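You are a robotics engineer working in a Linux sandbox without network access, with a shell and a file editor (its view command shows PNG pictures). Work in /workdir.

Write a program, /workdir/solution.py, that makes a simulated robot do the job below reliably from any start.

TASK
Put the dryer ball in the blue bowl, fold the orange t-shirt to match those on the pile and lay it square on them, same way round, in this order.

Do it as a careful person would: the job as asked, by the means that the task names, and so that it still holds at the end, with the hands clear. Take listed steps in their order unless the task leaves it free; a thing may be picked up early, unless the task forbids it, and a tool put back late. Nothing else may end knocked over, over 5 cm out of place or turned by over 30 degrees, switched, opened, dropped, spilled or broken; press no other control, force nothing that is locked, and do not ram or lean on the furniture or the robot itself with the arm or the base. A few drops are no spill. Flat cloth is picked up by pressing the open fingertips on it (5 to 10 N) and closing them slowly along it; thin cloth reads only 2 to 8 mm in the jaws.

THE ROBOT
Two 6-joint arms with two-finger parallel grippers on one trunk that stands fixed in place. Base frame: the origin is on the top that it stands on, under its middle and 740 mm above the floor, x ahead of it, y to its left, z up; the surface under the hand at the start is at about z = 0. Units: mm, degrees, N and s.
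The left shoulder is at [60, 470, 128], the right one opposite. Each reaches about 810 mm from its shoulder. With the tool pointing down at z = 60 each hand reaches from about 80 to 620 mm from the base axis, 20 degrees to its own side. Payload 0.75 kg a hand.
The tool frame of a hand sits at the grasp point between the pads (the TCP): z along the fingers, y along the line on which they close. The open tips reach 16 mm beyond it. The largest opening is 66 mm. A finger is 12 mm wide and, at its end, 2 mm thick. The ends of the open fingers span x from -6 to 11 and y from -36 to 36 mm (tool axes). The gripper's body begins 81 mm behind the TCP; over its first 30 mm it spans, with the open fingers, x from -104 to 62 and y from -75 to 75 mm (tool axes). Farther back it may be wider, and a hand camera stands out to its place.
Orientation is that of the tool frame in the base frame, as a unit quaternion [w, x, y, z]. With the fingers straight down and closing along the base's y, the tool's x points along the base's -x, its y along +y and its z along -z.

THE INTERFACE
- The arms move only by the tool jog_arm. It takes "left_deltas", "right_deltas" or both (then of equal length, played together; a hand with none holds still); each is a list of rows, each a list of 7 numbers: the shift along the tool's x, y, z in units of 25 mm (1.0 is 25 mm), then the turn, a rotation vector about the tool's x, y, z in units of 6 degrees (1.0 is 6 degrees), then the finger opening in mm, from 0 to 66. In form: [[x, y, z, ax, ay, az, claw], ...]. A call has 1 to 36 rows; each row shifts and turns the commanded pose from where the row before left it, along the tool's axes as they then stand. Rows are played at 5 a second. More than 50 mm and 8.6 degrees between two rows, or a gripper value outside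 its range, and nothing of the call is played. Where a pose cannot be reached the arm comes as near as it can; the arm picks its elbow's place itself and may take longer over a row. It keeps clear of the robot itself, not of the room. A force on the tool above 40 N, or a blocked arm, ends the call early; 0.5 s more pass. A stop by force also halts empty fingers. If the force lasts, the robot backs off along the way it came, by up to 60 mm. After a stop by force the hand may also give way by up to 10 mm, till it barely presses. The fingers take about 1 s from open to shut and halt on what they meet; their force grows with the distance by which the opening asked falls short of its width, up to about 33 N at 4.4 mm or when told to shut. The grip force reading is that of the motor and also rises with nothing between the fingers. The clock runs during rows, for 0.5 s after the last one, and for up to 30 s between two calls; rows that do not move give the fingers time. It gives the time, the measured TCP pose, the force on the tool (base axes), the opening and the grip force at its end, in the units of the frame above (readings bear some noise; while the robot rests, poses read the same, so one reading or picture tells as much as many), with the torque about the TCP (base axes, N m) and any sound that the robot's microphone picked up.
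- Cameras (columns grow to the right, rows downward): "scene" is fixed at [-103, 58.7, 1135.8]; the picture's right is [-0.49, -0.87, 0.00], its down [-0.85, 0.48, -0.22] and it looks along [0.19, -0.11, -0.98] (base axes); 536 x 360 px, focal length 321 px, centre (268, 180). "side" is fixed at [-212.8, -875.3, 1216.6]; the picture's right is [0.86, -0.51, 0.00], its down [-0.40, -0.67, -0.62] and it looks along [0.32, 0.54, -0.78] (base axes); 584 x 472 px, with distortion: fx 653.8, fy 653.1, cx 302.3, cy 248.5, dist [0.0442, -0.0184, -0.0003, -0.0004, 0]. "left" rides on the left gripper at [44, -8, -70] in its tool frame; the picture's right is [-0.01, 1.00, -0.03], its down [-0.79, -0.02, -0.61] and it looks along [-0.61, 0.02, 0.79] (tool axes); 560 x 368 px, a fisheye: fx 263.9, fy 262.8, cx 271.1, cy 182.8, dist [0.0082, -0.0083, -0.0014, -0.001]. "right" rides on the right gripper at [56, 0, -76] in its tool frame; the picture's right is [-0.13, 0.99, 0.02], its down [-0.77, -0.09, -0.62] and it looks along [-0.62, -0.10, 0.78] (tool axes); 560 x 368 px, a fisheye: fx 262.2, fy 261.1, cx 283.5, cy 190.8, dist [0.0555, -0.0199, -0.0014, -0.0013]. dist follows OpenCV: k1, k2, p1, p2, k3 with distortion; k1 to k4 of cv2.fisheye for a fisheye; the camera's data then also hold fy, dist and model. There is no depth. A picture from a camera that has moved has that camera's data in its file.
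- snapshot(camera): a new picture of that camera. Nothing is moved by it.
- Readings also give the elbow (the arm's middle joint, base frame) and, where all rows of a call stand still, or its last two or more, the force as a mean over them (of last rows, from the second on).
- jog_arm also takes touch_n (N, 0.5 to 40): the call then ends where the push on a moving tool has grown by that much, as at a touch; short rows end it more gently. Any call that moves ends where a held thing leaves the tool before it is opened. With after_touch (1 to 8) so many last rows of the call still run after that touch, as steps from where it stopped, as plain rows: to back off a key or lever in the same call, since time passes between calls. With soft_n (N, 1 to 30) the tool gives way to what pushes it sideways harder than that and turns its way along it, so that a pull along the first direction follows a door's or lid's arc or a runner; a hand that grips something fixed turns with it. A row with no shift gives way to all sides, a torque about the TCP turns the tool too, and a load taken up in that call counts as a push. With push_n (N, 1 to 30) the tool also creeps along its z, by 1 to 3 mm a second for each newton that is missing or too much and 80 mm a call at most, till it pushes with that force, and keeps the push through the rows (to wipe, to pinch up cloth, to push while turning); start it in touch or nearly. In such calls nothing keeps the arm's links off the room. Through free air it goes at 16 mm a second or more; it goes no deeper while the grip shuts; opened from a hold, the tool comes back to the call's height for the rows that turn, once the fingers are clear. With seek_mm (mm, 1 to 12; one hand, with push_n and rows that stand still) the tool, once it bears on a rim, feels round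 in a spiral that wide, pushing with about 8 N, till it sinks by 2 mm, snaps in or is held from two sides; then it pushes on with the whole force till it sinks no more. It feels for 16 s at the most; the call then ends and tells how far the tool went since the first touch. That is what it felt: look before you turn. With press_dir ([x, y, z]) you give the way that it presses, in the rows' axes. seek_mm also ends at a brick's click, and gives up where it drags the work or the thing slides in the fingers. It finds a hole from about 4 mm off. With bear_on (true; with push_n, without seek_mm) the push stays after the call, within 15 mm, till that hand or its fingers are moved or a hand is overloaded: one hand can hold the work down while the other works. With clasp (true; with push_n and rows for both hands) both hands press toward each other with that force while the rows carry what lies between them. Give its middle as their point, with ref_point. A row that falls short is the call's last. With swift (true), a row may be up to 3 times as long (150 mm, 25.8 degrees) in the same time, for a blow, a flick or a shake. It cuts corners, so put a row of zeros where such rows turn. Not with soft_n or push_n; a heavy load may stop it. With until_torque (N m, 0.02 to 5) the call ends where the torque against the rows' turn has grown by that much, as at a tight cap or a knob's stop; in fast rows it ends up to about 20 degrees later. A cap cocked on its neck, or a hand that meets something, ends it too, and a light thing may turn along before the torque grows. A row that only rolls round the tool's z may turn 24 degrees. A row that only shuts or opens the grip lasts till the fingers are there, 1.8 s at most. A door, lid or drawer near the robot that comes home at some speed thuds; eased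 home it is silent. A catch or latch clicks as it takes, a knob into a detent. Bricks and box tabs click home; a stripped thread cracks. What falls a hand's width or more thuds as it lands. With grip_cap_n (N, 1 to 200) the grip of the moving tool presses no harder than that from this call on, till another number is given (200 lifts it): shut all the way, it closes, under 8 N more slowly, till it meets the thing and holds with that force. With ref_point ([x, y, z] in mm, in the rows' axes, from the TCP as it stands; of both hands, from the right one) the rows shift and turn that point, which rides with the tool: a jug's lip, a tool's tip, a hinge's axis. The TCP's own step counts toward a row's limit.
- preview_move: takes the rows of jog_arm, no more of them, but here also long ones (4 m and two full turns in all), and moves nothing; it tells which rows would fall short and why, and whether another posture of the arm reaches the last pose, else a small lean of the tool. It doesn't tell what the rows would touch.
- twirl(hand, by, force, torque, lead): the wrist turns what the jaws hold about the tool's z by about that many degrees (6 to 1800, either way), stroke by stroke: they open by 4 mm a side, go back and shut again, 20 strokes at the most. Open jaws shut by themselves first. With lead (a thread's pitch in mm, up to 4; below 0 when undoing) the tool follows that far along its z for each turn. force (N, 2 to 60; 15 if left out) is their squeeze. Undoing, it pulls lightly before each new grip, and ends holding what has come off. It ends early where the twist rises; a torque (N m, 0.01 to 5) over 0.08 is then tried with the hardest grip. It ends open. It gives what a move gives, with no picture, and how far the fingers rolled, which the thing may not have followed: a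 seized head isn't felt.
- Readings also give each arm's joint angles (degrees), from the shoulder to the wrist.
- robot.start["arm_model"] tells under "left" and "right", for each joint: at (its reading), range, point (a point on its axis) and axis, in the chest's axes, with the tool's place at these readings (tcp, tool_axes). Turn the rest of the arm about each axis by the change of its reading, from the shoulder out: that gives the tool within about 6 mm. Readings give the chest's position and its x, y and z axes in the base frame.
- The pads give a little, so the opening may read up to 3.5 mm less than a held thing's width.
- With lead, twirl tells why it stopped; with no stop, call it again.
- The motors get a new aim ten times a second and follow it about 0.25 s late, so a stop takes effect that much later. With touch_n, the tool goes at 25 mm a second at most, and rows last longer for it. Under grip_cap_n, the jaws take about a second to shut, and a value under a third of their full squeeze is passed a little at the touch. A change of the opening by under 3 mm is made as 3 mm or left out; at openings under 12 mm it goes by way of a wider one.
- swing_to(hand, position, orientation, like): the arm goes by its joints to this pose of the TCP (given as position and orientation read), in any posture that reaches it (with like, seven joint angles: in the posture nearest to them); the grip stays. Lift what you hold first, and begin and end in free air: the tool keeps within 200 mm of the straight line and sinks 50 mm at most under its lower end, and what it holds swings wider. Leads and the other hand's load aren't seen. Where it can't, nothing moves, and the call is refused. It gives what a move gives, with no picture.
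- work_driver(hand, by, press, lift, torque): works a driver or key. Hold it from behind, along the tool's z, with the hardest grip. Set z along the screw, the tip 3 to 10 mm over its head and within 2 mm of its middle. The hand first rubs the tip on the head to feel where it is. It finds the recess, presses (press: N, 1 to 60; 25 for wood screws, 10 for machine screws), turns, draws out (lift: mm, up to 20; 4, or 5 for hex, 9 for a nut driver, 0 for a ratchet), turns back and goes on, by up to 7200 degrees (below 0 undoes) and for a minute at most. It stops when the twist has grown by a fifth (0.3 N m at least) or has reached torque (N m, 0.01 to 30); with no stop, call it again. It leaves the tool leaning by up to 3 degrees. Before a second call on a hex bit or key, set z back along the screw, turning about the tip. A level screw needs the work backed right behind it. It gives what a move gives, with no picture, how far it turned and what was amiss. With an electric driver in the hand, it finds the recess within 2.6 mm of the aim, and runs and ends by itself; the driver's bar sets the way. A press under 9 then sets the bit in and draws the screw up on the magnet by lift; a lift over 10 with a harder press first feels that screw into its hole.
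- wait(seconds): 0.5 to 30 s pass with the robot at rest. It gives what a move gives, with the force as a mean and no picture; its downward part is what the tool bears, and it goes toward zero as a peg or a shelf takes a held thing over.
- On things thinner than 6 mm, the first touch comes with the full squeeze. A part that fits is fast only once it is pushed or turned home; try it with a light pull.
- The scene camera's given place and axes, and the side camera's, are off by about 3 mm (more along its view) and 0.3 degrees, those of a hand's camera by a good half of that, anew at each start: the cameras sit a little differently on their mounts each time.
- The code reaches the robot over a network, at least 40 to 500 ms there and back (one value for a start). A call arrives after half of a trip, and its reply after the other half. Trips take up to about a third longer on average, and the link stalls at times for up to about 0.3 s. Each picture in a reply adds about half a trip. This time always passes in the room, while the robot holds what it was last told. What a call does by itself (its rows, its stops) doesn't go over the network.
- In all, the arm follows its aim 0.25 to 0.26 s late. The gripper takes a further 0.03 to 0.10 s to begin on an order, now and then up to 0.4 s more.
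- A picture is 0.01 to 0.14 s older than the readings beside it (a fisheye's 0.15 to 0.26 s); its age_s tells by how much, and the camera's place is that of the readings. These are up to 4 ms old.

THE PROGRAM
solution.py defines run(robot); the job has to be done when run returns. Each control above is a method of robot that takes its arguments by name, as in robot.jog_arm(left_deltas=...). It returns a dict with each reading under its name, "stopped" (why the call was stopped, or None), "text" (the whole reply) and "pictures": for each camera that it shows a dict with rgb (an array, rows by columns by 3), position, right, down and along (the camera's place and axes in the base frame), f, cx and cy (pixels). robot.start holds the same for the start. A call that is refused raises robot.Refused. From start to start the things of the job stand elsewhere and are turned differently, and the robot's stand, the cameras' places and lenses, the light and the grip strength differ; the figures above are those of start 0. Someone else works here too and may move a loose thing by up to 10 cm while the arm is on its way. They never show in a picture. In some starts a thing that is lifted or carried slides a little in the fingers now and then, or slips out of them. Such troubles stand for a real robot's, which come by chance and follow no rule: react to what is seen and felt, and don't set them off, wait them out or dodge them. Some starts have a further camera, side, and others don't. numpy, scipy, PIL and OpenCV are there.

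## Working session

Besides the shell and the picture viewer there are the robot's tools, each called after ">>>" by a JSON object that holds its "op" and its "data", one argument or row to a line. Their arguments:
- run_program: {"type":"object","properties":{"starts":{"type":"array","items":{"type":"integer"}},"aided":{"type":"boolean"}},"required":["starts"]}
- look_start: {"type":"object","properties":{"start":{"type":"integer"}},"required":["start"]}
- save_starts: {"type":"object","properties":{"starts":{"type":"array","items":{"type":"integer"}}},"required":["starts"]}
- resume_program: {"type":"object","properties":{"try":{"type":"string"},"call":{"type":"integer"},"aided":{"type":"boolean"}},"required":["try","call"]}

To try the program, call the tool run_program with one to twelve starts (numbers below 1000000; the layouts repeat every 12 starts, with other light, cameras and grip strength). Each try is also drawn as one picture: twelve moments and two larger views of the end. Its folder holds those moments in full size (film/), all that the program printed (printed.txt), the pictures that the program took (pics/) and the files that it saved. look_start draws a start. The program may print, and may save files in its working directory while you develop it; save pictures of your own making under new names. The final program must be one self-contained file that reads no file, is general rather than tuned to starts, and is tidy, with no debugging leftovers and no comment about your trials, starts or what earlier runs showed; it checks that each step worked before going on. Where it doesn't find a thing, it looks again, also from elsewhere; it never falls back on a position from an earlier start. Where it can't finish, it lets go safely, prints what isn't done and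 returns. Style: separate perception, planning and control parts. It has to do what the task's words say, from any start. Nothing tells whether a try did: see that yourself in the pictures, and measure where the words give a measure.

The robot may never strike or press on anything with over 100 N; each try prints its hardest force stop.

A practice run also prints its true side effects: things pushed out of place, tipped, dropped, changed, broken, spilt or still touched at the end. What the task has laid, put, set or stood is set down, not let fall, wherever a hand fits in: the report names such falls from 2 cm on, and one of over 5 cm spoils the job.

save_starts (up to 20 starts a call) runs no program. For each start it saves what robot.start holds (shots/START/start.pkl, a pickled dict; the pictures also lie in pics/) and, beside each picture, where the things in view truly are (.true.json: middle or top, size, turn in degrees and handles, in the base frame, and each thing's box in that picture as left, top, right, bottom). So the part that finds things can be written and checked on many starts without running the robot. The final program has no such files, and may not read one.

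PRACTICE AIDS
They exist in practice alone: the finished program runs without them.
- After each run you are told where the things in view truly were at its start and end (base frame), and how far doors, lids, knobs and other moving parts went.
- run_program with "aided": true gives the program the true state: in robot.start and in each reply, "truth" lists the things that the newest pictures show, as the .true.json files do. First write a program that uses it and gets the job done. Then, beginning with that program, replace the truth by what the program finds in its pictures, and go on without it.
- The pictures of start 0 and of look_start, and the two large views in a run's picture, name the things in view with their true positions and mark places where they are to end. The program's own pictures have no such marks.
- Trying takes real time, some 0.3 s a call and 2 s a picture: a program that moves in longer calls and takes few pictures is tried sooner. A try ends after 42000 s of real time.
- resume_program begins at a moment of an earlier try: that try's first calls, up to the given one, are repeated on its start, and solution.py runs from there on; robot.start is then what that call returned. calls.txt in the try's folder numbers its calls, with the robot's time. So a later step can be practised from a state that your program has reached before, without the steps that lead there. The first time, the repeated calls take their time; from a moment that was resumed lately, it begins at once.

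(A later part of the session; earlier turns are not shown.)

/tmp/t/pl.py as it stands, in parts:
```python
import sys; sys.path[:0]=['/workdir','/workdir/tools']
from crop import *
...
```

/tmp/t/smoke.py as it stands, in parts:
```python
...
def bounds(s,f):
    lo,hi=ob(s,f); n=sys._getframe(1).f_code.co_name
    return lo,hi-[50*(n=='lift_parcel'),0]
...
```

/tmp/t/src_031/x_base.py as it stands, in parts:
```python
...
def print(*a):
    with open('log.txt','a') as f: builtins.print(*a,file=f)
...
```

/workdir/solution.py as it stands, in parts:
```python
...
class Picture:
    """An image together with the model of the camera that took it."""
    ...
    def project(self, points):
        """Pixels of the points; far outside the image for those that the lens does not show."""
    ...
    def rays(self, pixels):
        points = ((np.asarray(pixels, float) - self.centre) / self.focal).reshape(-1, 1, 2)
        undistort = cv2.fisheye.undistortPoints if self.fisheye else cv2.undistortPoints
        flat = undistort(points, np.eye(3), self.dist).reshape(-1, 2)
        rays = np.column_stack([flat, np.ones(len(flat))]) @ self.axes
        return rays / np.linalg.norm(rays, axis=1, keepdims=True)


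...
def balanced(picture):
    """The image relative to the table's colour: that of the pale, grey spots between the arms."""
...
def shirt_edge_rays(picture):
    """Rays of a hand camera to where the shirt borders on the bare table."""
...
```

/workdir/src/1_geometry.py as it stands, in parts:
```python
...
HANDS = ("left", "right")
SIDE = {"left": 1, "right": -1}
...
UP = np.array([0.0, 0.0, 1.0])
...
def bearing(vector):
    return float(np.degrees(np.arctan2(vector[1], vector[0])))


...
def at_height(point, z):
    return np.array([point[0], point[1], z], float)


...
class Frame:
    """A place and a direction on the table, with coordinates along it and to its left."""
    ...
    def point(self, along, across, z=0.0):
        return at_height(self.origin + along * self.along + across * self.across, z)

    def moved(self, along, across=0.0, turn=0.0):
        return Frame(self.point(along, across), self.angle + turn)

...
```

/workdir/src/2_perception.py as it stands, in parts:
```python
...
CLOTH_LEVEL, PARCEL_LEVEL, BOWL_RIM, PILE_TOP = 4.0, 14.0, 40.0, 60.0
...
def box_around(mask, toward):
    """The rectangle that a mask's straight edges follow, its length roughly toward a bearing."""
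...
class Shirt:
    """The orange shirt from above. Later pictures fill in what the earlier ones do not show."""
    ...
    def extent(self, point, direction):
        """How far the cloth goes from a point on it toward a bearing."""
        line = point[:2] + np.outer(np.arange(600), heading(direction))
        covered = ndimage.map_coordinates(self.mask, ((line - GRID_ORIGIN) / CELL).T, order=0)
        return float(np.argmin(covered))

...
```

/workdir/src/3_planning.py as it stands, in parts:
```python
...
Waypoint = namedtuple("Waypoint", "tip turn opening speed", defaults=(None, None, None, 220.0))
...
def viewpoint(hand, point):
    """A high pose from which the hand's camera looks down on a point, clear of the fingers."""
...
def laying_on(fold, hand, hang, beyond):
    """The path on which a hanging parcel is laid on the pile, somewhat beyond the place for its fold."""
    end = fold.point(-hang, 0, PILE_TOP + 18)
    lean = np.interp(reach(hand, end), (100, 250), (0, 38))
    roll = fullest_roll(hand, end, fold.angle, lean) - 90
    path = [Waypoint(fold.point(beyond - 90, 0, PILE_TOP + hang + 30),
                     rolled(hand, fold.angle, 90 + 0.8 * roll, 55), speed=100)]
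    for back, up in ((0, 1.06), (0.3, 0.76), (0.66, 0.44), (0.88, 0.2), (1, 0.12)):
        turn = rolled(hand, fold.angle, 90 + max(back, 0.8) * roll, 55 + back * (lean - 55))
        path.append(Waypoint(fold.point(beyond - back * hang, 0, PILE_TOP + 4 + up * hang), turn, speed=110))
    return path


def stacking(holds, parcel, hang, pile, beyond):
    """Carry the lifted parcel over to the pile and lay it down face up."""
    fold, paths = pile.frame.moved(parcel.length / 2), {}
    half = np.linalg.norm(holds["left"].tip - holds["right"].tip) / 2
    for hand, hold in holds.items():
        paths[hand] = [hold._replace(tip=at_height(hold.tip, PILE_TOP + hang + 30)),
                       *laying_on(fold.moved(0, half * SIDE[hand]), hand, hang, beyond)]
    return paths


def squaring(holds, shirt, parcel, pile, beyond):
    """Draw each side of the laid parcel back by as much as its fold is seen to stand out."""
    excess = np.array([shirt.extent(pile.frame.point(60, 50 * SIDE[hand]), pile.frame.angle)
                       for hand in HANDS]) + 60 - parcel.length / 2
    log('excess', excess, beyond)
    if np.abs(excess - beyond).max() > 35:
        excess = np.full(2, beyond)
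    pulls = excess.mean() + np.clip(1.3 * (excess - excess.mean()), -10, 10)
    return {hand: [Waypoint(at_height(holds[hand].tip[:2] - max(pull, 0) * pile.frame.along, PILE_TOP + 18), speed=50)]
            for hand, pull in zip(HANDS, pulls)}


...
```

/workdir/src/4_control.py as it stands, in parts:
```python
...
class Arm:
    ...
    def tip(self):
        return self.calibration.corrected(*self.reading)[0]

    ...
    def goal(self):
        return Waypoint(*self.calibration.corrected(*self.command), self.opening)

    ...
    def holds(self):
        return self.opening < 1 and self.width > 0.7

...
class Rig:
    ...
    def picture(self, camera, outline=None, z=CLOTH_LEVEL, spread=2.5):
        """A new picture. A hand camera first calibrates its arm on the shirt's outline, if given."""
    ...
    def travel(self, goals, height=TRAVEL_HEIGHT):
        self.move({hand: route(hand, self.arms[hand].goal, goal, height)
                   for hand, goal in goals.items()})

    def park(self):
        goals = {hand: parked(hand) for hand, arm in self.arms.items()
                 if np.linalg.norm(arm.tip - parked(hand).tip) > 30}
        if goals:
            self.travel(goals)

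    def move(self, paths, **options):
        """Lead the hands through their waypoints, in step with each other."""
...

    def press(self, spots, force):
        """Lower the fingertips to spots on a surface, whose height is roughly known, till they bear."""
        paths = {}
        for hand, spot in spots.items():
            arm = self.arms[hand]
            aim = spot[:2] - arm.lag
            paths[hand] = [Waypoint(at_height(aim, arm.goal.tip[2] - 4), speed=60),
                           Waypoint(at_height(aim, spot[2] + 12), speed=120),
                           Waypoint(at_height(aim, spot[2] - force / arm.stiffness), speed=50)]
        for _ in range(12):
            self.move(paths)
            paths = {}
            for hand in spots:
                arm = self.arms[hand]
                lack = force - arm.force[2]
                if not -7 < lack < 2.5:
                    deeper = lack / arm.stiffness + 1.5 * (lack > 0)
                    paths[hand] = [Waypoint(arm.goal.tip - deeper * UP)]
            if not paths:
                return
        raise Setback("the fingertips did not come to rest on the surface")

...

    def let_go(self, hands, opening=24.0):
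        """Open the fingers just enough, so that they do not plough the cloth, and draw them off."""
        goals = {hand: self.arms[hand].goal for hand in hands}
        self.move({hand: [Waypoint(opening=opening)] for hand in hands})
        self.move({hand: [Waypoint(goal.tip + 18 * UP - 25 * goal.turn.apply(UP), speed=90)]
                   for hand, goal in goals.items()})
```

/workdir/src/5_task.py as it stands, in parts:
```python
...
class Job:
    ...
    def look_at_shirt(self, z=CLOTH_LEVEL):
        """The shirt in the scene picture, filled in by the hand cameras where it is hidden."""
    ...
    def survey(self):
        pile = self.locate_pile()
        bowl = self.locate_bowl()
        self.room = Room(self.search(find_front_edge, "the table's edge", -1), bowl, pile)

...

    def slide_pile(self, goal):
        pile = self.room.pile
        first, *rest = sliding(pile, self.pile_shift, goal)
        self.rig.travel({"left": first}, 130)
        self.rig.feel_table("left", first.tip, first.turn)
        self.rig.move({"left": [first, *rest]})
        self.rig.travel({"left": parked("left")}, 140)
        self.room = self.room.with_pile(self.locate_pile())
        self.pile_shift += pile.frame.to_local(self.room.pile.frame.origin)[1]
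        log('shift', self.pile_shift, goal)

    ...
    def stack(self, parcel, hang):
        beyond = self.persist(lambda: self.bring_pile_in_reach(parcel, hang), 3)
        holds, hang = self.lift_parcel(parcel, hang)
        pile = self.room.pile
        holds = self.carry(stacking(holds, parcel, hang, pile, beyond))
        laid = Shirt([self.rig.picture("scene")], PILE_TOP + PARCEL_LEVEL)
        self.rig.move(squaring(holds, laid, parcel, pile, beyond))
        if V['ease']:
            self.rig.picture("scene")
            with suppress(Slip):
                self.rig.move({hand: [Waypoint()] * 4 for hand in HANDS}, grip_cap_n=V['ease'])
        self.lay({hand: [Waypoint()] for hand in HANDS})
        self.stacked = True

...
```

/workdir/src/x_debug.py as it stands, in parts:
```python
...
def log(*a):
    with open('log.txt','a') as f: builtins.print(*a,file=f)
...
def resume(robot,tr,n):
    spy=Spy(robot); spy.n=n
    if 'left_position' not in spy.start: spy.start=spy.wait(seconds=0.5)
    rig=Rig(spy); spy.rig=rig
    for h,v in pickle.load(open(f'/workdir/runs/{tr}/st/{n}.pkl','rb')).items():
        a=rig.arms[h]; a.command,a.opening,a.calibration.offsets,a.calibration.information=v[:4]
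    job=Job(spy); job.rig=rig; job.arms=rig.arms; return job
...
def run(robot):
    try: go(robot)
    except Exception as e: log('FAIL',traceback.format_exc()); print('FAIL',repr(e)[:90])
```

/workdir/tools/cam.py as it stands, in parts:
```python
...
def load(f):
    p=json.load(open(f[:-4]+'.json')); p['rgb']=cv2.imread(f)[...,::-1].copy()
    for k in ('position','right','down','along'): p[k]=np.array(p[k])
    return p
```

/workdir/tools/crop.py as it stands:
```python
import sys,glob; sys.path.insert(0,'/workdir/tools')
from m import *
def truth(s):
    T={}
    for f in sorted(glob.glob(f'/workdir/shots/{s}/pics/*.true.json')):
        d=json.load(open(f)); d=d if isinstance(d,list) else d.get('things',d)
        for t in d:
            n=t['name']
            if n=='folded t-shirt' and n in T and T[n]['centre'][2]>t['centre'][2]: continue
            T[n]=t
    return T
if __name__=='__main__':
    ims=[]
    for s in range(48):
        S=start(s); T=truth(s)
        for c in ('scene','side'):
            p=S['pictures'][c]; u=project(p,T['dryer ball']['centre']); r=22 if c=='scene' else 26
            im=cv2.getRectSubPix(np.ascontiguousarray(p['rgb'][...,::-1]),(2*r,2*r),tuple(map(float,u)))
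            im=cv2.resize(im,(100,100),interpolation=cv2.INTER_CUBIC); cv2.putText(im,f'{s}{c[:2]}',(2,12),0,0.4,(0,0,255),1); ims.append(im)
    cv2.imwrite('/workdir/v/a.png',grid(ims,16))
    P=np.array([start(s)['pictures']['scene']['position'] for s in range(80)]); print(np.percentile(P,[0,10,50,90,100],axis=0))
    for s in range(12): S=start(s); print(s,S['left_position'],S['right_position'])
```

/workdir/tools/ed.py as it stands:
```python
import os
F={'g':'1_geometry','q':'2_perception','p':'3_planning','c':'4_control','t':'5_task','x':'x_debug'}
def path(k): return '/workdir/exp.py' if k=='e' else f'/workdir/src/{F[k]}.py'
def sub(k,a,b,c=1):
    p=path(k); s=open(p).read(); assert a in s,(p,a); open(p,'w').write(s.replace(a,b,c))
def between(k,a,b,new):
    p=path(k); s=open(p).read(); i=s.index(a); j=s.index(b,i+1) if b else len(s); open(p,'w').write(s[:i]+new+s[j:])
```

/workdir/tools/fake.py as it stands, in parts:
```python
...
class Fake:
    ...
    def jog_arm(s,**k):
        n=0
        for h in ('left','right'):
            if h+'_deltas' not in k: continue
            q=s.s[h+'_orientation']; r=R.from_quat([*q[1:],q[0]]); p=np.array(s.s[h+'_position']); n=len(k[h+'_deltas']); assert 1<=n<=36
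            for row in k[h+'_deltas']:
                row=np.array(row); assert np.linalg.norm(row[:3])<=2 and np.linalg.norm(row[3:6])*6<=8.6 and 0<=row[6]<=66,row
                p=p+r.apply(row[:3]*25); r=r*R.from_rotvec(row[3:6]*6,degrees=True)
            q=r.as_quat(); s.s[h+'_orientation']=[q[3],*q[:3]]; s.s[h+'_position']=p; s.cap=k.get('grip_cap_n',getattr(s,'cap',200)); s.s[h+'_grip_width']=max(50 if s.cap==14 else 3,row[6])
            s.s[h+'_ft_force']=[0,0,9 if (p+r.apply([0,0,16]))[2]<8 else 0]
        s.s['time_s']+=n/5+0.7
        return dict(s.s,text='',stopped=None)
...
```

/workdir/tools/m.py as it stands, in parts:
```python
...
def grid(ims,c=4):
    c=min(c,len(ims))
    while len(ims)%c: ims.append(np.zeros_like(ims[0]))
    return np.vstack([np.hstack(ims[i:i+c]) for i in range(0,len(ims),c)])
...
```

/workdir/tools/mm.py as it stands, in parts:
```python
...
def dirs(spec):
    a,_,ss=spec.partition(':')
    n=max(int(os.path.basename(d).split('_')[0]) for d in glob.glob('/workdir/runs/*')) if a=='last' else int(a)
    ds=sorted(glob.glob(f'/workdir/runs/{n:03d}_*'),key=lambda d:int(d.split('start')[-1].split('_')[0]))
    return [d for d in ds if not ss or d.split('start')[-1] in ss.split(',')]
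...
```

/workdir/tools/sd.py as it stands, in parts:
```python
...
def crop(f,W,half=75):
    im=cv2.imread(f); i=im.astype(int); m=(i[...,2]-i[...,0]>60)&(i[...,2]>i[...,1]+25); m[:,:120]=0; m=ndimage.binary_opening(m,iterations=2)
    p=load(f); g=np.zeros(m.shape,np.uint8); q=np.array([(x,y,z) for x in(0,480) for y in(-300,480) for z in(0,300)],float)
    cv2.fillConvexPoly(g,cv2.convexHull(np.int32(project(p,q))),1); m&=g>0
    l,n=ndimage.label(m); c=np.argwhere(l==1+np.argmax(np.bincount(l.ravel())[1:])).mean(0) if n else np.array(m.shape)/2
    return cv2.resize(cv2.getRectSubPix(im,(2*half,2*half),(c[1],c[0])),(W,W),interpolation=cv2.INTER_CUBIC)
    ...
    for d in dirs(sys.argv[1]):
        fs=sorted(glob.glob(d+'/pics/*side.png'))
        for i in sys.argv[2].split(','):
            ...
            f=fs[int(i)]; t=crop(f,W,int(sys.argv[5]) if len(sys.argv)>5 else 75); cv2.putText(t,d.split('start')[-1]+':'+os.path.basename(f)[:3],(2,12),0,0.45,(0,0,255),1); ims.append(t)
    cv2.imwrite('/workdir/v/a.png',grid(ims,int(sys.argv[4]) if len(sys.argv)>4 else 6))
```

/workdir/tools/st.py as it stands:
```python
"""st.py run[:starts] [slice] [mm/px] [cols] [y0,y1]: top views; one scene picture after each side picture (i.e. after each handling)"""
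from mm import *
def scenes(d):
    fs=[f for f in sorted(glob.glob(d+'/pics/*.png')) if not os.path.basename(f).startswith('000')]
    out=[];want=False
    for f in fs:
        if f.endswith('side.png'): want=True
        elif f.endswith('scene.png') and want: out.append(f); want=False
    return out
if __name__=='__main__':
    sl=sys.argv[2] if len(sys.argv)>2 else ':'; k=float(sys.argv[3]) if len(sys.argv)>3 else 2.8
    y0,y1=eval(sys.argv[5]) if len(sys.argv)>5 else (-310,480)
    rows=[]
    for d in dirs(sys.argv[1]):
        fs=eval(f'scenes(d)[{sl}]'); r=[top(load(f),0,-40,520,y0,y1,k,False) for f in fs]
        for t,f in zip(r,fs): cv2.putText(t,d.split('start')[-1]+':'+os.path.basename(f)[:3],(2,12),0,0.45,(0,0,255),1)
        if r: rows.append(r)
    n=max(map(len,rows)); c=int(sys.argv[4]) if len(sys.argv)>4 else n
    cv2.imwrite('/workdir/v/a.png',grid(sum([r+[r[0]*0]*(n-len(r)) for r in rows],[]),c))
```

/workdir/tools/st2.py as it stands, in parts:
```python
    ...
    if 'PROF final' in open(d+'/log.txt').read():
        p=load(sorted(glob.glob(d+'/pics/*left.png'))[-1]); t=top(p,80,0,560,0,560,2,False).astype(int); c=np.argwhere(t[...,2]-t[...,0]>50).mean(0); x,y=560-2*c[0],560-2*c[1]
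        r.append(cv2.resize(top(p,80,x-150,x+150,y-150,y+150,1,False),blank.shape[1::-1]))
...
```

```bash
cd /workdir && cp -r src /tmp/t/src_033
cat > /tmp/t/e.py <<'E'
import sys; sys.path.insert(0,'/workdir/tools')
from ed import *
sub('p','''speed=110))
    return path
''','''speed=110))
    return path + [Waypoint(end, turn, speed=50)]
''')
sub('p','fold, paths = pile.frame.moved(parcel.length / 2), {}','fold, paths = pile.frame.moved(parcel.length / 2 - 3), {}')
between('p','def squaring','def slid','''def smoothing(holds, back, start, stroke):
    """Strokes from the middle outward, beside where the hands let go, which spread the top layers."""
    left, right = (holds[hand].tip for hand in HANDS)
    frame = Frame((left + right) / 2, bearing(left - right) - 90)
    return {hand: [Waypoint(frame.point(-back - 0.25 * out, (start + out) * SIDE[hand], PILE_TOP + 10),
                            hold.turn, 0.0, 40) for out in (0, stroke)]
            for hand, hold in holds.items()}


''')
sub('c','''    def press(self''','''    def catch_up(self, goals, direction):
        """Make up for what the hands trail their goals by, in one direction on the table."""
        for _ in range(3):
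            trails = {hand: (goal.tip - self.arms[hand].tip)[:2] @ direction for hand, goal in goals.items()}
            paths = {hand: [Waypoint(self.arms[hand].goal.tip + at_height(trail * direction, 0), speed=40)]
                     for hand, trail in trails.items() if 2.5 < abs(trail) < 30}
            if paths:
                self.move(paths)

    def press(self''')
sub('c','''    def let_go(''','''    def stroke(self, paths, force):
        """Press the shut fingertips on a surface and draw them along it."""
        self.move({hand: [Waypoint(at_height(self.arms[hand].goal.tip, path[0].tip[2] + 40)),
                          path[0]._replace(tip=path[0].tip + 40 * UP, speed=100)]
                   for hand, path in paths.items()})
        self.press({hand: path[0].tip for hand, path in paths.items()}, force)
        ends = {hand: self.arms[hand].goal.tip + path[-1].tip - path[0].tip for hand, path in paths.items()}
        self.move({hand: [path[-1]._replace(tip=ends[hand])] for hand, path in paths.items()})
        self.picture("side")
        self.move({hand: [Waypoint(at_height(self.arms[hand].tip, path[-1].tip[2] + 40), speed=90)]
                   for hand, path in paths.items()})

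    def let_go(''')
between('t','        laid = Shirt(','        self.stacked = True','''        self.rig.catch_up(holds, pile.frame.along)
        self.rig.let_go(HANDS)
        self.holds = holds
''')
E
python /tmp/t/e.py; cp exp.py /tmp/t/exp_033.py
cat > exp.py <<'E'
def prof(name,sh,F,levels):
    log('PROF',name,*[f"{sh.extent(F.point(a,0),F.angle+90):.0f}+{sh.extent(F.point(a,0),F.angle-90):.0f}" for a in levels])
def final(j):
    rig=j.rig; pile=j.room.pile; rig.park(); rig.picture('side')
    rig.travel({'left':viewpoint('left',pile.frame.origin)}); rig.picture('left'); sh=j.look_at_shirt(78)
    f=box_around(sh.mask,pile.frame.angle); lo,hi=sh.bounds(pile.frame)
    prof(f'final L{f.length:.0f} W{f.width:.0f} a{f.frame.angle-pile.frame.angle:.0f} {np.int_(lo)}{np.int_(hi)}',sh,pile.frame,(-10,-65))
def go(robot):
    j=resume(robot,'033_start222',200); rig=j.rig
    j.survey(); parcel=box_around(j.look_at_shirt(PARCEL_LEVEL).mask,0)
    j.bring_pile_in_reach=lambda *a:34
    j.stack(parcel,177.); final(j)
    for back,start,stroke,force in ((0,48,28,6),(22,50,28,6)):
        P=smoothing(j.holds,back,start,stroke)
        rig.travel({h:p[0]._replace(tip=p[0].tip+45*UP,speed=220) for h,p in P.items()},130)
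        rig.stroke(P,force); final(j)
E
./mk; sed -i "/Q=S.squaring/d; s/+Q\[h\]//" /tmp/t/pl.py; python /tmp/t/pl.py | cut -c1-250 | tail -3
```

```text
unused ['suppress', 'HEM_INSET', 'START', 'spied', 'get_bearings', 'put_ball_in_bowl', 'put_pile_back', 'fold_and_stack']
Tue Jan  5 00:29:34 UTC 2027
10 F([82. -8.],-3.0) F([279.1 307.2],-11.9) crowd 1 d0=0 s2[10,10][26,26] f[0,0][21,0] f[0,0][0,14] c[0,0][35,0] c[0,0][0,34] h[13,14][41,41] [-10.  40. 132.] 66 66 t[13,13][25,43]
11 F([82. -8.],-1.0) F([281.6 236.9],3.5) crowd 8 d0=0 s2[10,10][26,26] f[0,0][19,0] f[0,0][0,16] c[0,0][34,0] c[0,0][0,35] h[13,13][41,41] [-60.  40.  76.] 57 66 t[13,13][33,38]
12 F([ 82. -40.],-3.0) F([227.8 212.9],16.0) crowd 11186 d0=100 s2[10,10][26,26] f[0,0][25,0] f[0,0][0,14] c[0,0][25,0] c[0,0][0,34] h[13,14][41,41] [ 55.  36. 120.] 66 13 16 t[13,13][31,37]
```

>>> {"op": "resume_program", "data": {
  "try": "033_start222",
  "call": 200,
  "aided": true
}}

```text
start 222: the program ran to its end; ended at 396 s after 50 calls; force stops 0; side effects: tee pile was pushed out of place; picture: runs/034_start222/film.png
truly, at the start (base frame, mm): dryer ball middle [23.0, 187.0, 17.0], turned -88.0 degrees; blue bowl top [364.0, -310.0, -6.0], turned 94.0 degrees; orange t-shirt middle [180.0, -134.0, 11.0], its own corners (two of the hem, then the upper outer ends) [[211.0, -162.0, -7.0], [232.0, -150.0, -8.0], [219.0, -46.0, -9.0], [226.0, -264.0, -8.0]], the middle of its top edge [155.0, -177.0, -8.0], 28% lying open; enamel bowl middle [364.0, -310.0, 11.0], turned 94.0 degrees; folded t-shirt middle [313.0, 358.0, 42.0], turned 102.0 degrees; folded t-shirt middle [307.0, 350.0, 21.0], turned 103.0 degrees; folded t-shirt middle [311.0, 355.0, 0.0], turned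 100.0 degrees
truly, at the end (base frame, mm): dryer ball middle [359.0, -297.0, 21.0], turned -119.0 degrees; blue bowl top [364.0, -305.0, -6.0], turned 99.0 degrees; orange t-shirt middle [311.0, 245.0, 66.0], its own corners (two of the hem, then the upper outer ends) [[231.0, 208.0, 58.0], [236.0, 247.0, 56.0], [302.0, 229.0, 73.0], [300.0, 277.0, 71.0]], the middle of its top edge [198.0, 228.0, 46.0], 25% lying open; enamel bowl middle [364.0, -305.0, 11.0], turned 99.0 degrees; folded t-shirt middle [318.0, 248.0, 42.0], turned 88.0 degrees; folded t-shirt middle [313.0, 244.0, 21.0], turned 89.0 degrees; side brush middle [273.0, 803.0, 33.0], turned 87.0 degrees; side brush middle [114.0, 812.0, 33.0], turned 87.0 degrees
```

```bash
cd /workdir && tools/lg 034_start222 70 170 | grep -v "found\|go/final\|edge" | cut -c1-150; cat > tools/seq.py <<'E'
"""seq.py run[,run..] [size] [cols]: every top view taken from high up by the left hand, with the side view before it"""
from sd import *
import json
W=int(sys.argv[2]) if len(sys.argv)>2 else 300; ims=[]
for r in sys.argv[1].split('+'):
  for d in dirs(r):
    for f in sorted(glob.glob(d+'/pics/*left.png')):
        p=load(f)
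        if p['position'][2]<330: continue
        t=top(p,80,0,560,0,560,2,False).astype(int); m=(t[...,2]-t[...,0]>50)
        if m.sum()<3000: continue
        c=np.argwhere(m).mean(0); x,y=560-2*c[0],560-2*c[1]
        if y<150: continue
        t=cv2.resize(top(p,80,x-150,x+150,y-150,y+150,1,False),(W,W)); cv2.putText(t,d.split('/')[-1].replace('start',''),(2,12),0,0.45,(0,0,255),1)
        ims+=[t]
        s=[g for g in sorted(glob.glob(d+'/pics/*side.png')) if g<f]
        if len(sys.argv)<5: ims.append(crop(s[-1],W,65))
cv2.imwrite('/workdir/v/a.png',grid(ims,int(sys.argv[3]) if len(sys.argv)>3 else 6))
E
cd tools; rm -f ../v/a.png; python seq.py 034 280 6
```

```text
   true ball [359.0, -297.0, 21.0]
   truth 201 [[404, -50, 9], [406, -3, 3], [353, -11, -2], [361, 15, 6]] neck [439.0, -19.0, -8.0] open 0.25 top 39.0 box [[225, 72], [218, -83], [425
   truth 202 [[404, -50, 9], [406, -3, 3], [353, -11, -2], [361, 15, 6]] neck [439.0, -19.0, -8.0] open 0.25 top 39.0 box [[225, 72], [218, -83], [425
   truth 203 [[404, -50, 9], [406, -3, 3], [353, -11, -2], [361, 15, 6]] neck [439.0, -19.0, -8.0] open 0.25 top 39.0 box [[225, 72], [218, -83], [425
   truth 204 [[404, -50, 9], [406, -3, 3], [353, -11, -2], [361, 15, 6]] neck [439.0, -19.0, -8.0] open 0.25 top 39.0 box [[225, 72], [218, -83], [425
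   truth 205 [[404, -50, 9], [406, -3, 3], [353, -11, -2], [361, 15, 6]] neck [439.0, -19.0, -8.0] open 0.25 top 39.0 box [[225, 72], [218, -83], [425
[206 314s/5] lift_parcel/take l[395 52 63] e[-3 0 9] F[1 1 3] w38.6 L16 | r[391 -83 60] e[3 0 5] F[1 1 3] w39.0 L12
   truth 207 [[404, -50, 9], [406, -3, 3], [353, -11, -2], [361, 15, 6]] neck [439.0, -19.0, -8.0] open 0.25 top 39.0 box [[225, 72], [218, -83], [425
[210 316s/16] pinch/press l[398 50 7] e[-2 -3 10] F[1 0 4] w38.6 L16 | r[390 -82 6] e[6 1 9] F[ 0 0 10] w39.3 L13
[211 317s/24] pinch/press l[399 50 6] e[-1 -3 15] F[ 2 1 15] w38.8 L16
[212 319s/53] take/pinch l[405 24 7] e[ 7 -4 21] F[ 3 -1 14] w8.0 L25 | r[397 -56 8] e[11 3 14] F[ 3 1 13] w8.7 L22
[213 322s/83] lift_parcel/carry l[270 55 176] e[-3 -2 -1] F[ 6 -10 -2] w7.0 L56 | r[265 -66 172] e[ 0 3 -5] F[ 6 10 0] w7.2 L54
   truth 214 [[277, -38, 168], [279, 4, 164], [276, -4, 113], [270, 31, 122]] neck [313.0, -5.0, 178.0] open 0.09 top 205.0 box [[219, -72], [263, -94
lifted 52.52135110868454
[215 330s/165] stack/carry l[287 311 89] e[32 -6 11] F[ 8 -4 -2] w7.2 L40 | r[293 190 77] e[42 -1 -1] F[ 9 19 4] w7.8 L36
[216 332s/193] stack/carry l[254 313 83] e[-1 -4 4] F[ 7 -4 -1] w7.2 L40 | r[263 191 75] e[13 0 -3] F[ 8 17 4] w8.0 L37
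[217 333s/209] stack/catch_up r[256 191 74] e[18 0 -3] F[ 8 18 4] w8.0 L36
[218 334s/223] stack/catch_up r[251 191 75] e[19 -1 -3] F[ 7 18 5] w8.0 L36
[219 334s/235] stack/let_go l[253 315 81] e[-1 -1 3] F[ 5 1 -1] w24.1 L40 | r[244 191 70] e[12 -1 -7] F[5 9 2] w23.6 L36
[220 336s/247] stack/let_go l[251 331 115] e[-4 0 -1] F[ 1 -1 -5] w24.1 L40 | r[234 177 93] e[ 2 0 -22] F[ 4 10 -3] w23.9 L34
   truth 226 [[239, 229, 67], [248, 261, 68], [319, 241, 74], [318, 285, 73]] neck [224.0, 264.0, 61.0] open 0.24 top 99.0 box [[221, 314], [213, 196]
PROF final L214 W175 a5 [-119  -90][96 90] 86+89 74+85
[227 354s/266] run/go l[253 303 121] e[-1 1 6] F[0 2 3] w0.0 L39 | r[256 204 114] e[ 5 -2 0] F[0 1 4] w0.0 L36
[228 355s/266] go/stroke l[253 302 116] e[-2 0 6] F[1 2 3] w0.0 L39 | r[256 204 108] e[ 5 -2 -2] F[2 4 3] w0.0 L36
[229 357s/285] stroke/press l[255 300 75] e[-1 -1 7] F[1 0 4] w0.0 L40 | r[253 210 72] e[ 7 3 14] F[ 1 2 11] w0.0 L37
[230 358s/311] go/stroke l[250 326 73] e[ 0 -3 4] F[ 6 -3 0] w0.0 L39 | r[244 187 72] e[ 6 7 13] F[ 6 16 9] w0.0 L38
[232 359s/328] go/stroke l[246 326 109] e[-3 1 -1] F[ 1 0 -5] w0.0 L39 | r[247 185 104] e[ 2 -2 -5] F[ -5 -14 -2] w0.0 L35
   truth 238 [[234, 217, 59], [238, 260, 63], [309, 236, 74], [310, 284, 72]] neck [206.0, 250.0, 53.0] open 0.25 top 94.0 box [[213, 328], [209, 170]
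PROF final L224 W179 a3 [-131  -94][94 90] 84+95 82+91
[239 378s/344] run/go l[230 305 120] e[-2 1 5] F[1 2 3] w0.0 L40 | r[233 201 111] e[ 4 -4 -4] F[-3 -8 1] w0.0 L35
[240 378s/345] go/stroke l[230 305 115] e[-2 1 5] F[0 1 4] w0.0 L39 | r[233 203 109] e[ 4 -2 -1] F[ 0 -1 2] w0.0 L36
[241 380s/357] stroke/press l[234 303 75] e[ 0 -1 6] F[0 2 6] w0.0 L39 | r[229 208 70] e[ 4 2 11] F[0 3 9] w0.0 L37
[242 382s/378] go/stroke l[228 330 72] e[-1 -1 3] F[ 6 -2 -2] w0.0 L39 | r[217 185 66] e[0 6 7] F[ 3 14 7] w0.0 L37
[244 383s/394] go/stroke l[223 330 109] e[-4 1 -1] F[ 1 0 -5] w0.0 L39 | r[219 182 91] e[ 2 -3 -19] F[-2 -5 -2] w0.0 L34
   truth 250 [[231, 208, 58], [236, 247, 56], [302, 229, 73], [300, 277, 71]] neck [198.0, 228.0, 46.0] open 0.25 top 95.0 box [[197, 307], [219, 153]
PROF final L219 W177 a8 [-141 -103][88 86] 80+99 74+99
```

View /workdir/v/a.png

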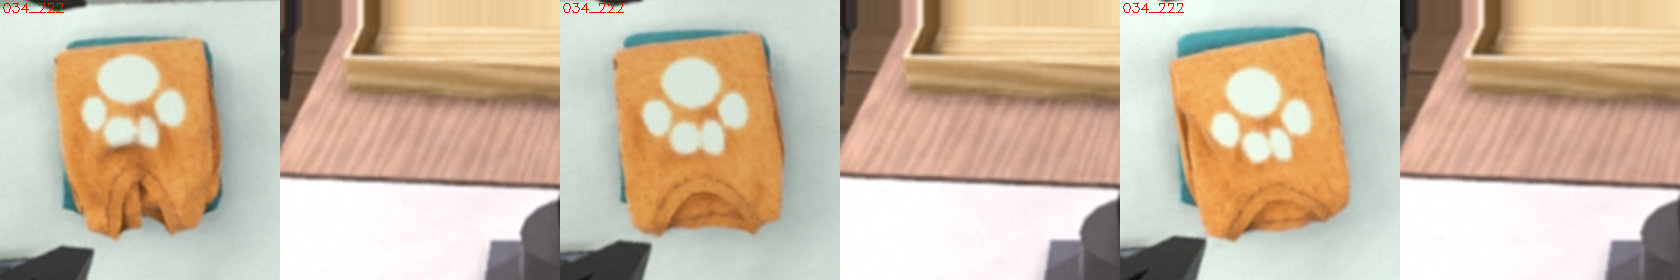

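```bash
cd /workdir
cat tools/sd.py; ls runs/034_start222/pics runs/034_start222/film; cat runs/034_start222/calls.txt | sed -n '215,222p' | cut -c1-150
```

```text
"""sd.py run[:starts] indices [size] [cols]: side-camera pictures cropped round the shirt"""
from mm import *
from scipy import ndimage
def crop(f,W,half=75):
    im=cv2.imread(f); i=im.astype(int); m=(i[...,2]-i[...,0]>60)&(i[...,2]>i[...,1]+25); m[:,:120]=0; m=ndimage.binary_opening(m,iterations=2)
    p=load(f); g=np.zeros(m.shape,np.uint8); q=np.array([(x,y,z) for x in(0,480) for y in(-300,480) for z in(0,300)],float)
    cv2.fillConvexPoly(g,cv2.convexHull(np.int32(project(p,q))),1); m&=g>0
    l,n=ndimage.label(m); c=np.argwhere(l==1+np.argmax(np.bincount(l.ravel())[1:])).mean(0) if n else np.array(m.shape)/2
    return cv2.resize(cv2.getRectSubPix(im,(2*half,2*half),(c[1],c[0])),(W,W),interpolation=cv2.INTER_CUBIC)
if __name__=='__main__':
    W=int(sys.argv[3]) if len(sys.argv)>3 else 270; ims=[]
    for d in dirs(sys.argv[1]):
        fs=sorted(glob.glob(d+'/pics/*side.png'))
        for i in sys.argv[2].split(','):
            if not -len(fs)<=int(i)<len(fs): ims.append(np.zeros((W,W,3),np.uint8)); continue
            f=fs[int(i)]; t=crop(f,W,int(sys.argv[5]) if len(sys.argv)>5 else 75); cv2.putText(t,d.split('start')[-1]+':'+os.path.basename(f)[:3],(2,12),0,0.45,(0,0,255),1); ims.append(t)
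    cv2.imwrite('/workdir/v/a.png',grid(ims,int(sys.argv[4]) if len(sys.argv)>4 else 6))
runs/034_start222/film:
00_0s.png
01_27s.png
02_65s.png
03_91s.png
04_116s.png
05_149s.png
06_208s.png
07_271s.png
08_309s.png
09_310s.png
10_372s.png
11_396s.png

runs/034_start222/pics:
235_scene.json
235_scene.png
236_scene.json
236_scene.png
237_scene.json
237_scene.png
238_scene.json
238_scene.png
239_scene.json
239_scene.png
240_scene.json
240_scene.png
242_scene.json
242_scene.png
243_left.json
243_left.png
244_right.json
244_right.png
249_scene.json
249_scene.png
258_side.json
258_side.png
260_left.json
260_left.png
262_scene.json
262_scene.png
267_side.json
267_side.png
270_side.json
270_side.png
273_left.json
273_left.png
275_scene.json
275_scene.png
280_side.json
280_side.png
283_side.json
283_side.png
286_left.json
286_left.png
288_scene.json
288_scene.png
215 330.3 s jog_arm
216 331.9 s jog_arm
217 332.9 s jog_arm
218 333.6 s jog_arm
219 334.5 s jog_arm
220 335.7 s jog_arm
221 341.3 s jog_arm
222 341.3 s snapshot
```

```bash
cd /workdir && for d in runs/033_start2*; do echo -n "${d#*start}: "; grep "   cal " $d/log.txt | awk '{printf "%s%s ", substr($2,1,1), $3}'; echo; done; grep -n "cal right" runs/033_start225/log.txt | head -5;  grep -n "cal right" runs/033_start222/log.txt; ls /tmp/t/*.py | tr '\n' ' '; cat /tmp/t/smoke.py
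```

```text
216: l3.1 r7.5 l0.7 r0.8 l1.0 l1.6 r1.3 l0.9 r1.1 l3.9 r7.7 l25.8 
217: l4.7 r5.1 l1.0 r0.9 l1.1 l1.2 r3.2 r1.2 l1.5 r0.8 l2.1 r3.2 
218: l3.1 r3.2 l1.2 r1.8 l1.3 l0.9 r1.1 r1.5 l0.9 r2.9 l5.3 r8.6 
219: l2.7 r2.7 l1.3 r1.3 l16.3 r1.6 r1.2 l2.9 r1.3 l5.8 r5.7 
220: l5.8 r3.6 l0.8 r2.0 l1.0 l1.4 r6.3 l1.4 r1.9 l6.5 r7.6 
221: l4.0 r4.9 l1.9 r3.1 l27.0 l23.9 l328.3 l2.7 l1.1 r4.4 r1.4 l34.9 r3.9 l3.2 r7.1 l115.2 l62.1 l381.4 l37.7 
222: l4.1 r4.7 l1.2 r1.1 l1.3 l1.8 r1.4 r1.4 l2.3 l2.2 r6.7 l23.8 
223: l3.1 r3.1 l1.0 r0.8 l1.1 l0.9 r2.7 r1.8 l1.4 r2.7 l8.7 r3.4 
224: l3.4 r9.6 l1.5 r0.9 l0.9 l1.3 r3.0 r1.4 l2.1 r1.6 l2.7 r15.0 
225: l4.6 r5.9 l3.0 l0.9 r1.4 l0.8 r1.2 l0.9 r0.8 l1.1 r0.9 
226: l7.0 r6.2 l0.7 r1.4 l1.1 l0.7 r2.3 r1.6 l1.6 r1.1 l2.5 r7.0 
227: l2.6 r8.7 l0.9 r1.0 l2.2 l1.1 r1.4 l1.9 r0.9 l4.6 r1.9 
84:   cal right 5.9 [-0.1 -0.  -0.1 -0.2 -0.3  0.1] [1.1 0.1 0.1]
109:   cal right 1.4 [-0.2 -0.  -0.2 -0.5 -1.1  0.2] [ 3.4 -0.7 -0.4]
121:   cal right 1.2 [-0.1 -0.  -0.2 -0.6 -1.2 -0.1] [ 3.6 -0.6 -0.6]
133:   cal right 0.8 [-0.1 -0.  -0.2 -0.7 -1.2 -0.3] [ 3.8 -0.2 -0.6]
146:   cal right 0.9 [-0.1 -0.  -0.2 -0.8 -1.2 -0.3] [ 3.9  0.  -0.7]
87:   cal right 4.7 [ 0.  -0.3 -0.4  0.1 -0.5 -0.2] [0.1 1.7 6.6]
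102:   cal right 1.1 [ 0.2 -0.3 -0.4  0.3 -0.2 -0.3] [-1.3  2.4  6.9]
143:   cal right 1.4 [ 0.2 -0.3 -0.4  0.5 -0.1 -0.5] [-0.8  3.3  6.9]
155:   cal right 1.4 [ 0.3 -0.3 -0.5 -0.3 -0.9 -1.9] [-4.   3.6  6.5]
246:   cal right 6.7 [ 0.3 -0.3 -0.5 -0.3 -0.9 -1.9] [-4.   3.7  6.5]
/tmp/t/b.py /tmp/t/b2.py /tmp/t/b3.py /tmp/t/col.py /tmp/t/col2.py /tmp/t/col3.py /tmp/t/col4.py /tmp/t/col5.py /tmp/t/dry.py /tmp/t/e.py /tmp/t/e1.py /tmp/t/e2.py /tmp/t/e3.py /tmp/t/e4.py /tmp/t/e5.py /tmp/t/e6.py /tmp/t/e7.py /tmp/t/e8.py /tmp/t/exp_031.py /tmp/t/exp_033.py /tmp/t/exp_full.py /tmp/t/exp_main.py /tmp/t/h.py /tmp/t/hc.py /tmp/t/hem.py /tmp/t/p.py /tmp/t/pl.py /tmp/t/r.py /tmp/t/s.py /tmp/t/sl.py /tmp/t/smoke.py /tmp/t/t.py /tmp/t/v.py /tmp/t/v9.py import sys,os; sys.path[:0]=['/workdir','/workdir/tools']
from st import *
from fake import Fake
os.chdir('/tmp/t')
import solution as S
d='/workdir/runs/031_start213'; st=[d+'/pics/000_scene.png']+scenes(d)
class F(Fake):
    def snapshot(s,camera):
        s.scenes=st[:1]; return Fake.snapshot(s,camera)
L=[]; S.log=lambda *a:L.append(' '.join(map(str,a)))
old=S.Job.lay
def lay(s,*a,**k):
    old(s,*a,**k)
    if len(st)>1: st.pop(0)
S.Job.lay=lay
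fb=S.find_ball; B=fb(S.Picture(load(st[0]))); S.find_ball=lambda p,e=None: B if e is None else B._replace(centre=np.array(e))
S.ball_in_bowl=lambda p:True
S.find_pile=lambda p:S.Box(S.Frame((204,274),2),214,177)
ob=S.Shirt.bounds
def bounds(s,f):
    lo,hi=ob(s,f); n=sys._getframe(1).f_code.co_name
    return lo,hi-[50*(n=='lift_parcel'),0]
S.Shirt.bounds=bounds
r=F(9,[]); S.run(r); j=S.spied(r); j.survey(); j.slide_pile(-30)
print('\n'.join(l[:1500 if l.startswith('FAIL') else 150] for l in L if not l.startswith(('[','   ','found'))))
```

```bash
cd /workdir/tools && cat > /tmp/t/cv.py <<'E'
import sys; sys.path[:0]=['/workdir','/workdir/tools']
from mm import *
import solution as S
S.log=lambda *a:0
ims=[]
for a in sys.argv[1:]:
    r,h,i=a.split(':'); f=sorted(glob.glob(f'/workdir/runs/{r}/pics/*{h}.png'))[int(i)]
    p=S.Picture(load(f)); rays=S.shirt_edge_rays(p); im=cv2.imread(f)
    print(f,len(rays),(rays[:,2]<-.45).sum(),(p.rgb/S.balanced(p))[100,100])
    for q in p.project(p.position+100*rays): cv2.circle(im,(int(q[0]),int(q[1])),1,(255,0,0),-1)
    ims.append(im)
cv2.imwrite('/workdir/v/a.png',grid(ims,3))
E
ls ../runs/033_start225/pics | grep right.png; ls ../runs/033_start219/pics | grep left.png; rm -f ../v/a.png; python /tmp/t/cv.py 033_start225:right:-5 033_start219:left:-3 033_start220:right:-3
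```

```text
000_right.png
051_right.png
074_right.png
091_right.png
103_right.png
115_right.png
127_right.png
140_right.png
000_left.png
038_left.png
076_left.png
093_left.png
109_left.png
151_left.png
197_left.png
217_left.png
/workdir/runs/033_start225/pics/091_right.png 54 16 [196.1 187.5 192.4]
/workdir/runs/033_start219/pics/151_left.png 63 58 [155.  169.9 177.1]
/workdir/runs/033_start220/pics/130_right.png 138 100 [207.2 201.5 218.3]/tmp/t/cv.py:9: RuntimeWarning: invalid value encountered in divide
  print(f,len(rays),(rays[:,2]<-.45).sum(),(p.rgb/S.balanced(p))[100,100])
```

View /workdir/v/a.png

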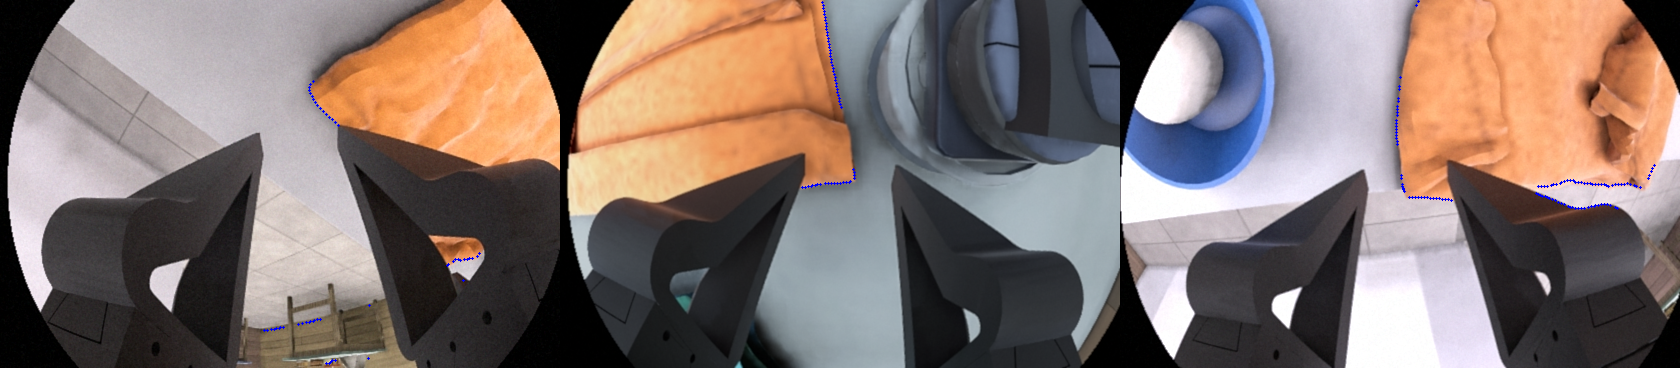

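```bash
cd /workdir && grep -h "found the pile" runs/033_start2*/log.txt | sed 's/.*length=np.float64(\([0-9]*\)\..*width=np.float64(\([0-9]*\)\..*/\1x\2/' | tr '\n' ' '; echo; cd tools; python - <<'E'
import sys; sys.path[:0]=['/workdir','/workdir/tools']
from crop import *
import collections
print(collections.Counter(str(truth(k).get('folded t-shirt',{}).get('size')) for k in range(80)).most_common(8))
print(truth(0)['folded t-shirt'])
E
grep -h "^spread?" ../runs/033_start2*/log.txt | cut -c1-230 | sed 's/np.float64//g; s/\(\.[0-9][0-9]\)[0-9]*/\1/g' | awk 'NR%1==0' | grep -v None | cut -c1-150
```

```text
216x180 218x181 217x181 215x176 213x175 213x175 213x175 213x176 213x175 213x176 213x176 213x176 213x176 213x176 213x176 216x178 216x178 215x178 214x177 215x176 212x174 212x174 212x174 213x174 213x174 214x174 210x174 211x175 210x174 210x174 209x175 211x174 214x175 214x175 214x175 213x175 213x175 213x176 213x176 213x176 213x176 213x176 213x175 213x176 213x176 213x176 213x176 213x176 213x175 213x176 213x176 213x175 213x175 215x175 215x176 215x176 215x176 217x178 217x178 212x174 212x174 212x174 214x177 214x177 214x177 213x177 214x177 
[('[189.0, 229.0, 21.0]', 80)]
{'name': 'folded t-shirt', 'centre': [336.0, 383.0, 51.0], 'size': [189.0, 229.0, 21.0], 'yaw': 91.0, 'tilt': 0, 'foot_top_z': [41.0, 62.0], 'box': [197, 107, 285, 155]}
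spread? Body(frame=F([411. -22.],178.0), width=(317.40), match=(0.84)) 100136.0 2232.0 (array([  -3.7, -229.1]), array([309.3, 244.7]))
spread? Body(frame=F([88.9  1. ],0.0), width=(303.94), match=(0.92)) 131304.0 0.0 (array([  -1.9, -184. ]), array([416.1, 191.6]))
spread? Body(frame=F([423.7 -63.3],179.0), width=(316.74), match=(0.92)) 102444.0 2128.0 (array([  -2.3, -230.7]), array([309.6, 244.3]))
spread? Body(frame=F([96.  -3.4],-4.0), width=(322.40), match=(0.95)) 128004.0 0.0 (array([  -2.9, -197. ]), array([385.5, 205.9]))
spread? Body(frame=F([397.  -26.7],-180.0), width=(312.51), match=(0.83)) 98152.0 1864.0 (array([  -4. , -227.5]), array([302., 244.]))
spread? Body(frame=F([72.6 11.1],2.0), width=(317.27), match=(0.90)) 143700.0 0.0 (array([  -2.2, -210.5]), array([428. , 246.7]))
spread? Body(frame=F([438.5 -41.6],178.0), width=(312.51), match=(0.90)) 93924.0 1780.0 (array([  -4.5, -172.1]), array([321. , 199.1]))
spread? Body(frame=F([ 73.5 -30.4],8.0), width=(318.31), match=(0.94)) 138820.0 0.0 (array([  -1.3, -199.8]), array([424.5, 197.5]))
spread? Body(frame=F([412.9  19.9],-177.0), width=(315.99), match=(0.84)) 102480.0 2368.0 (array([  -4.2, -230.2]), array([311.9, 245.8]))
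spread? Body(frame=F([69.8 13.6],3.0), width=(308.40), match=(0.88)) 136208.0 0.0 (array([  -3.4, -186.2]), array([435.4, 197.9]))
spread? Body(frame=F([397.2 -22.9],179.0), width=(316.42), match=(0.83)) 102108.0 2348.0 (array([  -3.9, -227.1]), array([312.4, 247.6]))
spread? Body(frame=F([74.  -1.8],-3.0), width=(320.99), match=(0.92)) 141652.0 0.0 (array([  -1.9, -215. ]), array([422.5, 207. ]))
spread? Body(frame=F([401.7  13. ],-180.0), width=(315.99), match=(0.88)) 99216.0 1916.0 (array([  -3.3, -223.2]), array([305.3, 245.9]))
spread? Body(frame=F([79.2  5.2],-3.0), width=(307.16), match=(0.92)) 131392.0 0.0 (array([  -2.4, -208.1]), array([414.5, 169.9]))
spread? Body(frame=F([408.9  74.4],177.0), width=(314.39), match=(0.88)) 98492.0 2320.0 (array([  -4.4, -217.5]), array([304.9, 234.4]))
spread? Body(frame=F([74.1 45.5],1.0), width=(313.23), match=(0.93)) 140840.0 0.0 (array([  -1.6, -184.6]), array([433.3, 237.1]))
spread? Body(frame=F([398.3  40.2],175.0), width=(309.09), match=(0.85)) 97232.0 2240.0 (array([  -3.9, -231. ]), array([301. , 229.2]))
spread? Body(frame=F([78.7 10.3],-2.0), width=(301.01), match=(0.90)) 133196.0 0.0 (array([  -1.7, -205.7]), array([408.9, 235. ]))
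spread? Body(frame=F([411.4 -64.5],-179.0), width=(309.95), match=(0.82)) 103684.0 2912.0 (array([  -3.8, -238.7]), array([315.3, 243.7]))
spread? Body(frame=F([394.1 -24.5],176.0), width=(312.60), match=(0.86)) 92776.0 2248.0 (array([  -3.1, -220.2]), array([293.1, 238.1]))
spread? Body(frame=F([ 93.  -12.3],0.0), width=(304.72), match=(0.88)) 123296.0 0.0 (array([ -11.8, -200.5]), array([392. , 175.3]))
spread? Body(frame=F([430.6 -30.6],-179.0), width=(315.92), match=(0.85)) 97744.0 2028.0 (array([  -2.7, -201.9]), array([308.4, 229.7]))
spread? Body(frame=F([78.5  1.3],2.0), width=(301.17), match=(0.92)) 124976.0 0.0 (array([  -2.3, -187.2]), array([408.7, 171.1]))
```

```bash
cd /workdir && for s in 216 217 218 219 220 221 222 223 224 226 227; do echo -n "$s: "; grep "^slide\|^shift" runs/033_start$s/log.txt | awk '{if($1=="slide")printf "[%.0f b%d d%.0f] ",$2,$3,$4; else printf "%.0f ",$2}'; echo; done; grep "^found the pile\|^parcel" runs/033_start223/log.txt | cut -c1-60; grep "^found the pile\|^parcel" runs/033_start227/log.txt | cut -c1-60
```

```text
216: [-85 b40 d80] -81 [-81 b30 d91] -12 
217: [-40 b40 d105] -39 [-49 b40 d96] -49 [-49 b40 d99] -3 
218: [-65 b40 d77] -61 [-76 b40 d70] -73 [-83 b40 d65] -79 [-79 b28 d71] -12 
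219: [-25 b30 d52] -15 [-25 b40 d50] -18 [-18 b30 d58] 
220: [-35 b40 d71] -31 [-41 b36 d68] -40 [-50 b40 d60] -45 [-45 b30 d67] -6 
221: [-30 b40 d125] -25 [-35 b40 d123] -33 [-43 b40 d117] -43 [-43 b24 d120] -1 
222: [-90 b38 d102] -88 [-98 b40 d95] -96 [-106 b40 d88] -104 [-104 b36 d91] -12 
223: [-100 b40 d59] -93 [-108 b38 d53] -102 [-112 b34 d51] -107 [-112 b24 d52] -107 [-112 b24 d52] -107 [-112 b26 d52] -107 [-112 b24 d52] -107 [-112 b24 d52] -110 [-115 b20 d50] -111 [-116 b18 d50] -113 [-113 b0 d54] -19 -12 
224: [-80 b40 d112] -79 [-79 b40 d114] -7 
226: [0 b34 d145] 
227: [-55 b18 d52] -52 [-57 b10 d52] -56 [-56 b6 d53] -5 
found the pile Box(frame=F([314.1 385.1],10.8), length=np.fl
found the pile Box(frame=F([314.1 385. ],10.9), length=np.fl
parcel Box(frame=F([312.   44.4],1.6), length=np.float64(228
found the pile Box(frame=F([314.1 385. ],10.9), length=np.fl
found the pile Box(frame=F([324.  292.2],-4.1), length=np.fl
found the pile Box(frame=F([323.8 283.4],-4.0), length=np.fl
found the pile Box(frame=F([323.6 278.7],-3.8), length=np.fl
found the pile Box(frame=F([323.6 278.7],-3.8), length=np.fl
found the pile Box(frame=F([323.6 278.6],-3.8), length=np.fl
found the pile Box(frame=F([323.5 278.6],-3.8), length=np.fl
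found the pile Box(frame=F([323.6 278.4],-3.6), length=np.fl
found the pile Box(frame=F([323.6 277.9],-3.5), length=np.fl
found the pile Box(frame=F([323.1 275.6],-2.6), length=np.fl
found the pile Box(frame=F([323.2 275.6],-2.6), length=np.fl
found the pile Box(frame=F([322.5 274.2],-1.8), length=np.fl
found the pile Box(frame=F([322.4 271.9],-0.9), length=np.fl
found the pile Box(frame=F([274.2 296. ],16.1), length=np.fl
found the pile Box(frame=F([274.3 296. ],16.1), length=np.fl
parcel Box(frame=F([318.7  12.8],4.0), length=np.float64(237
found the pile Box(frame=F([274.3 296. ],16.1), length=np.fl
found the pile Box(frame=F([286.3 245.5],7.7), length=np.flo
found the pile Box(frame=F([287.5 241.2],7.3), length=np.flo
```

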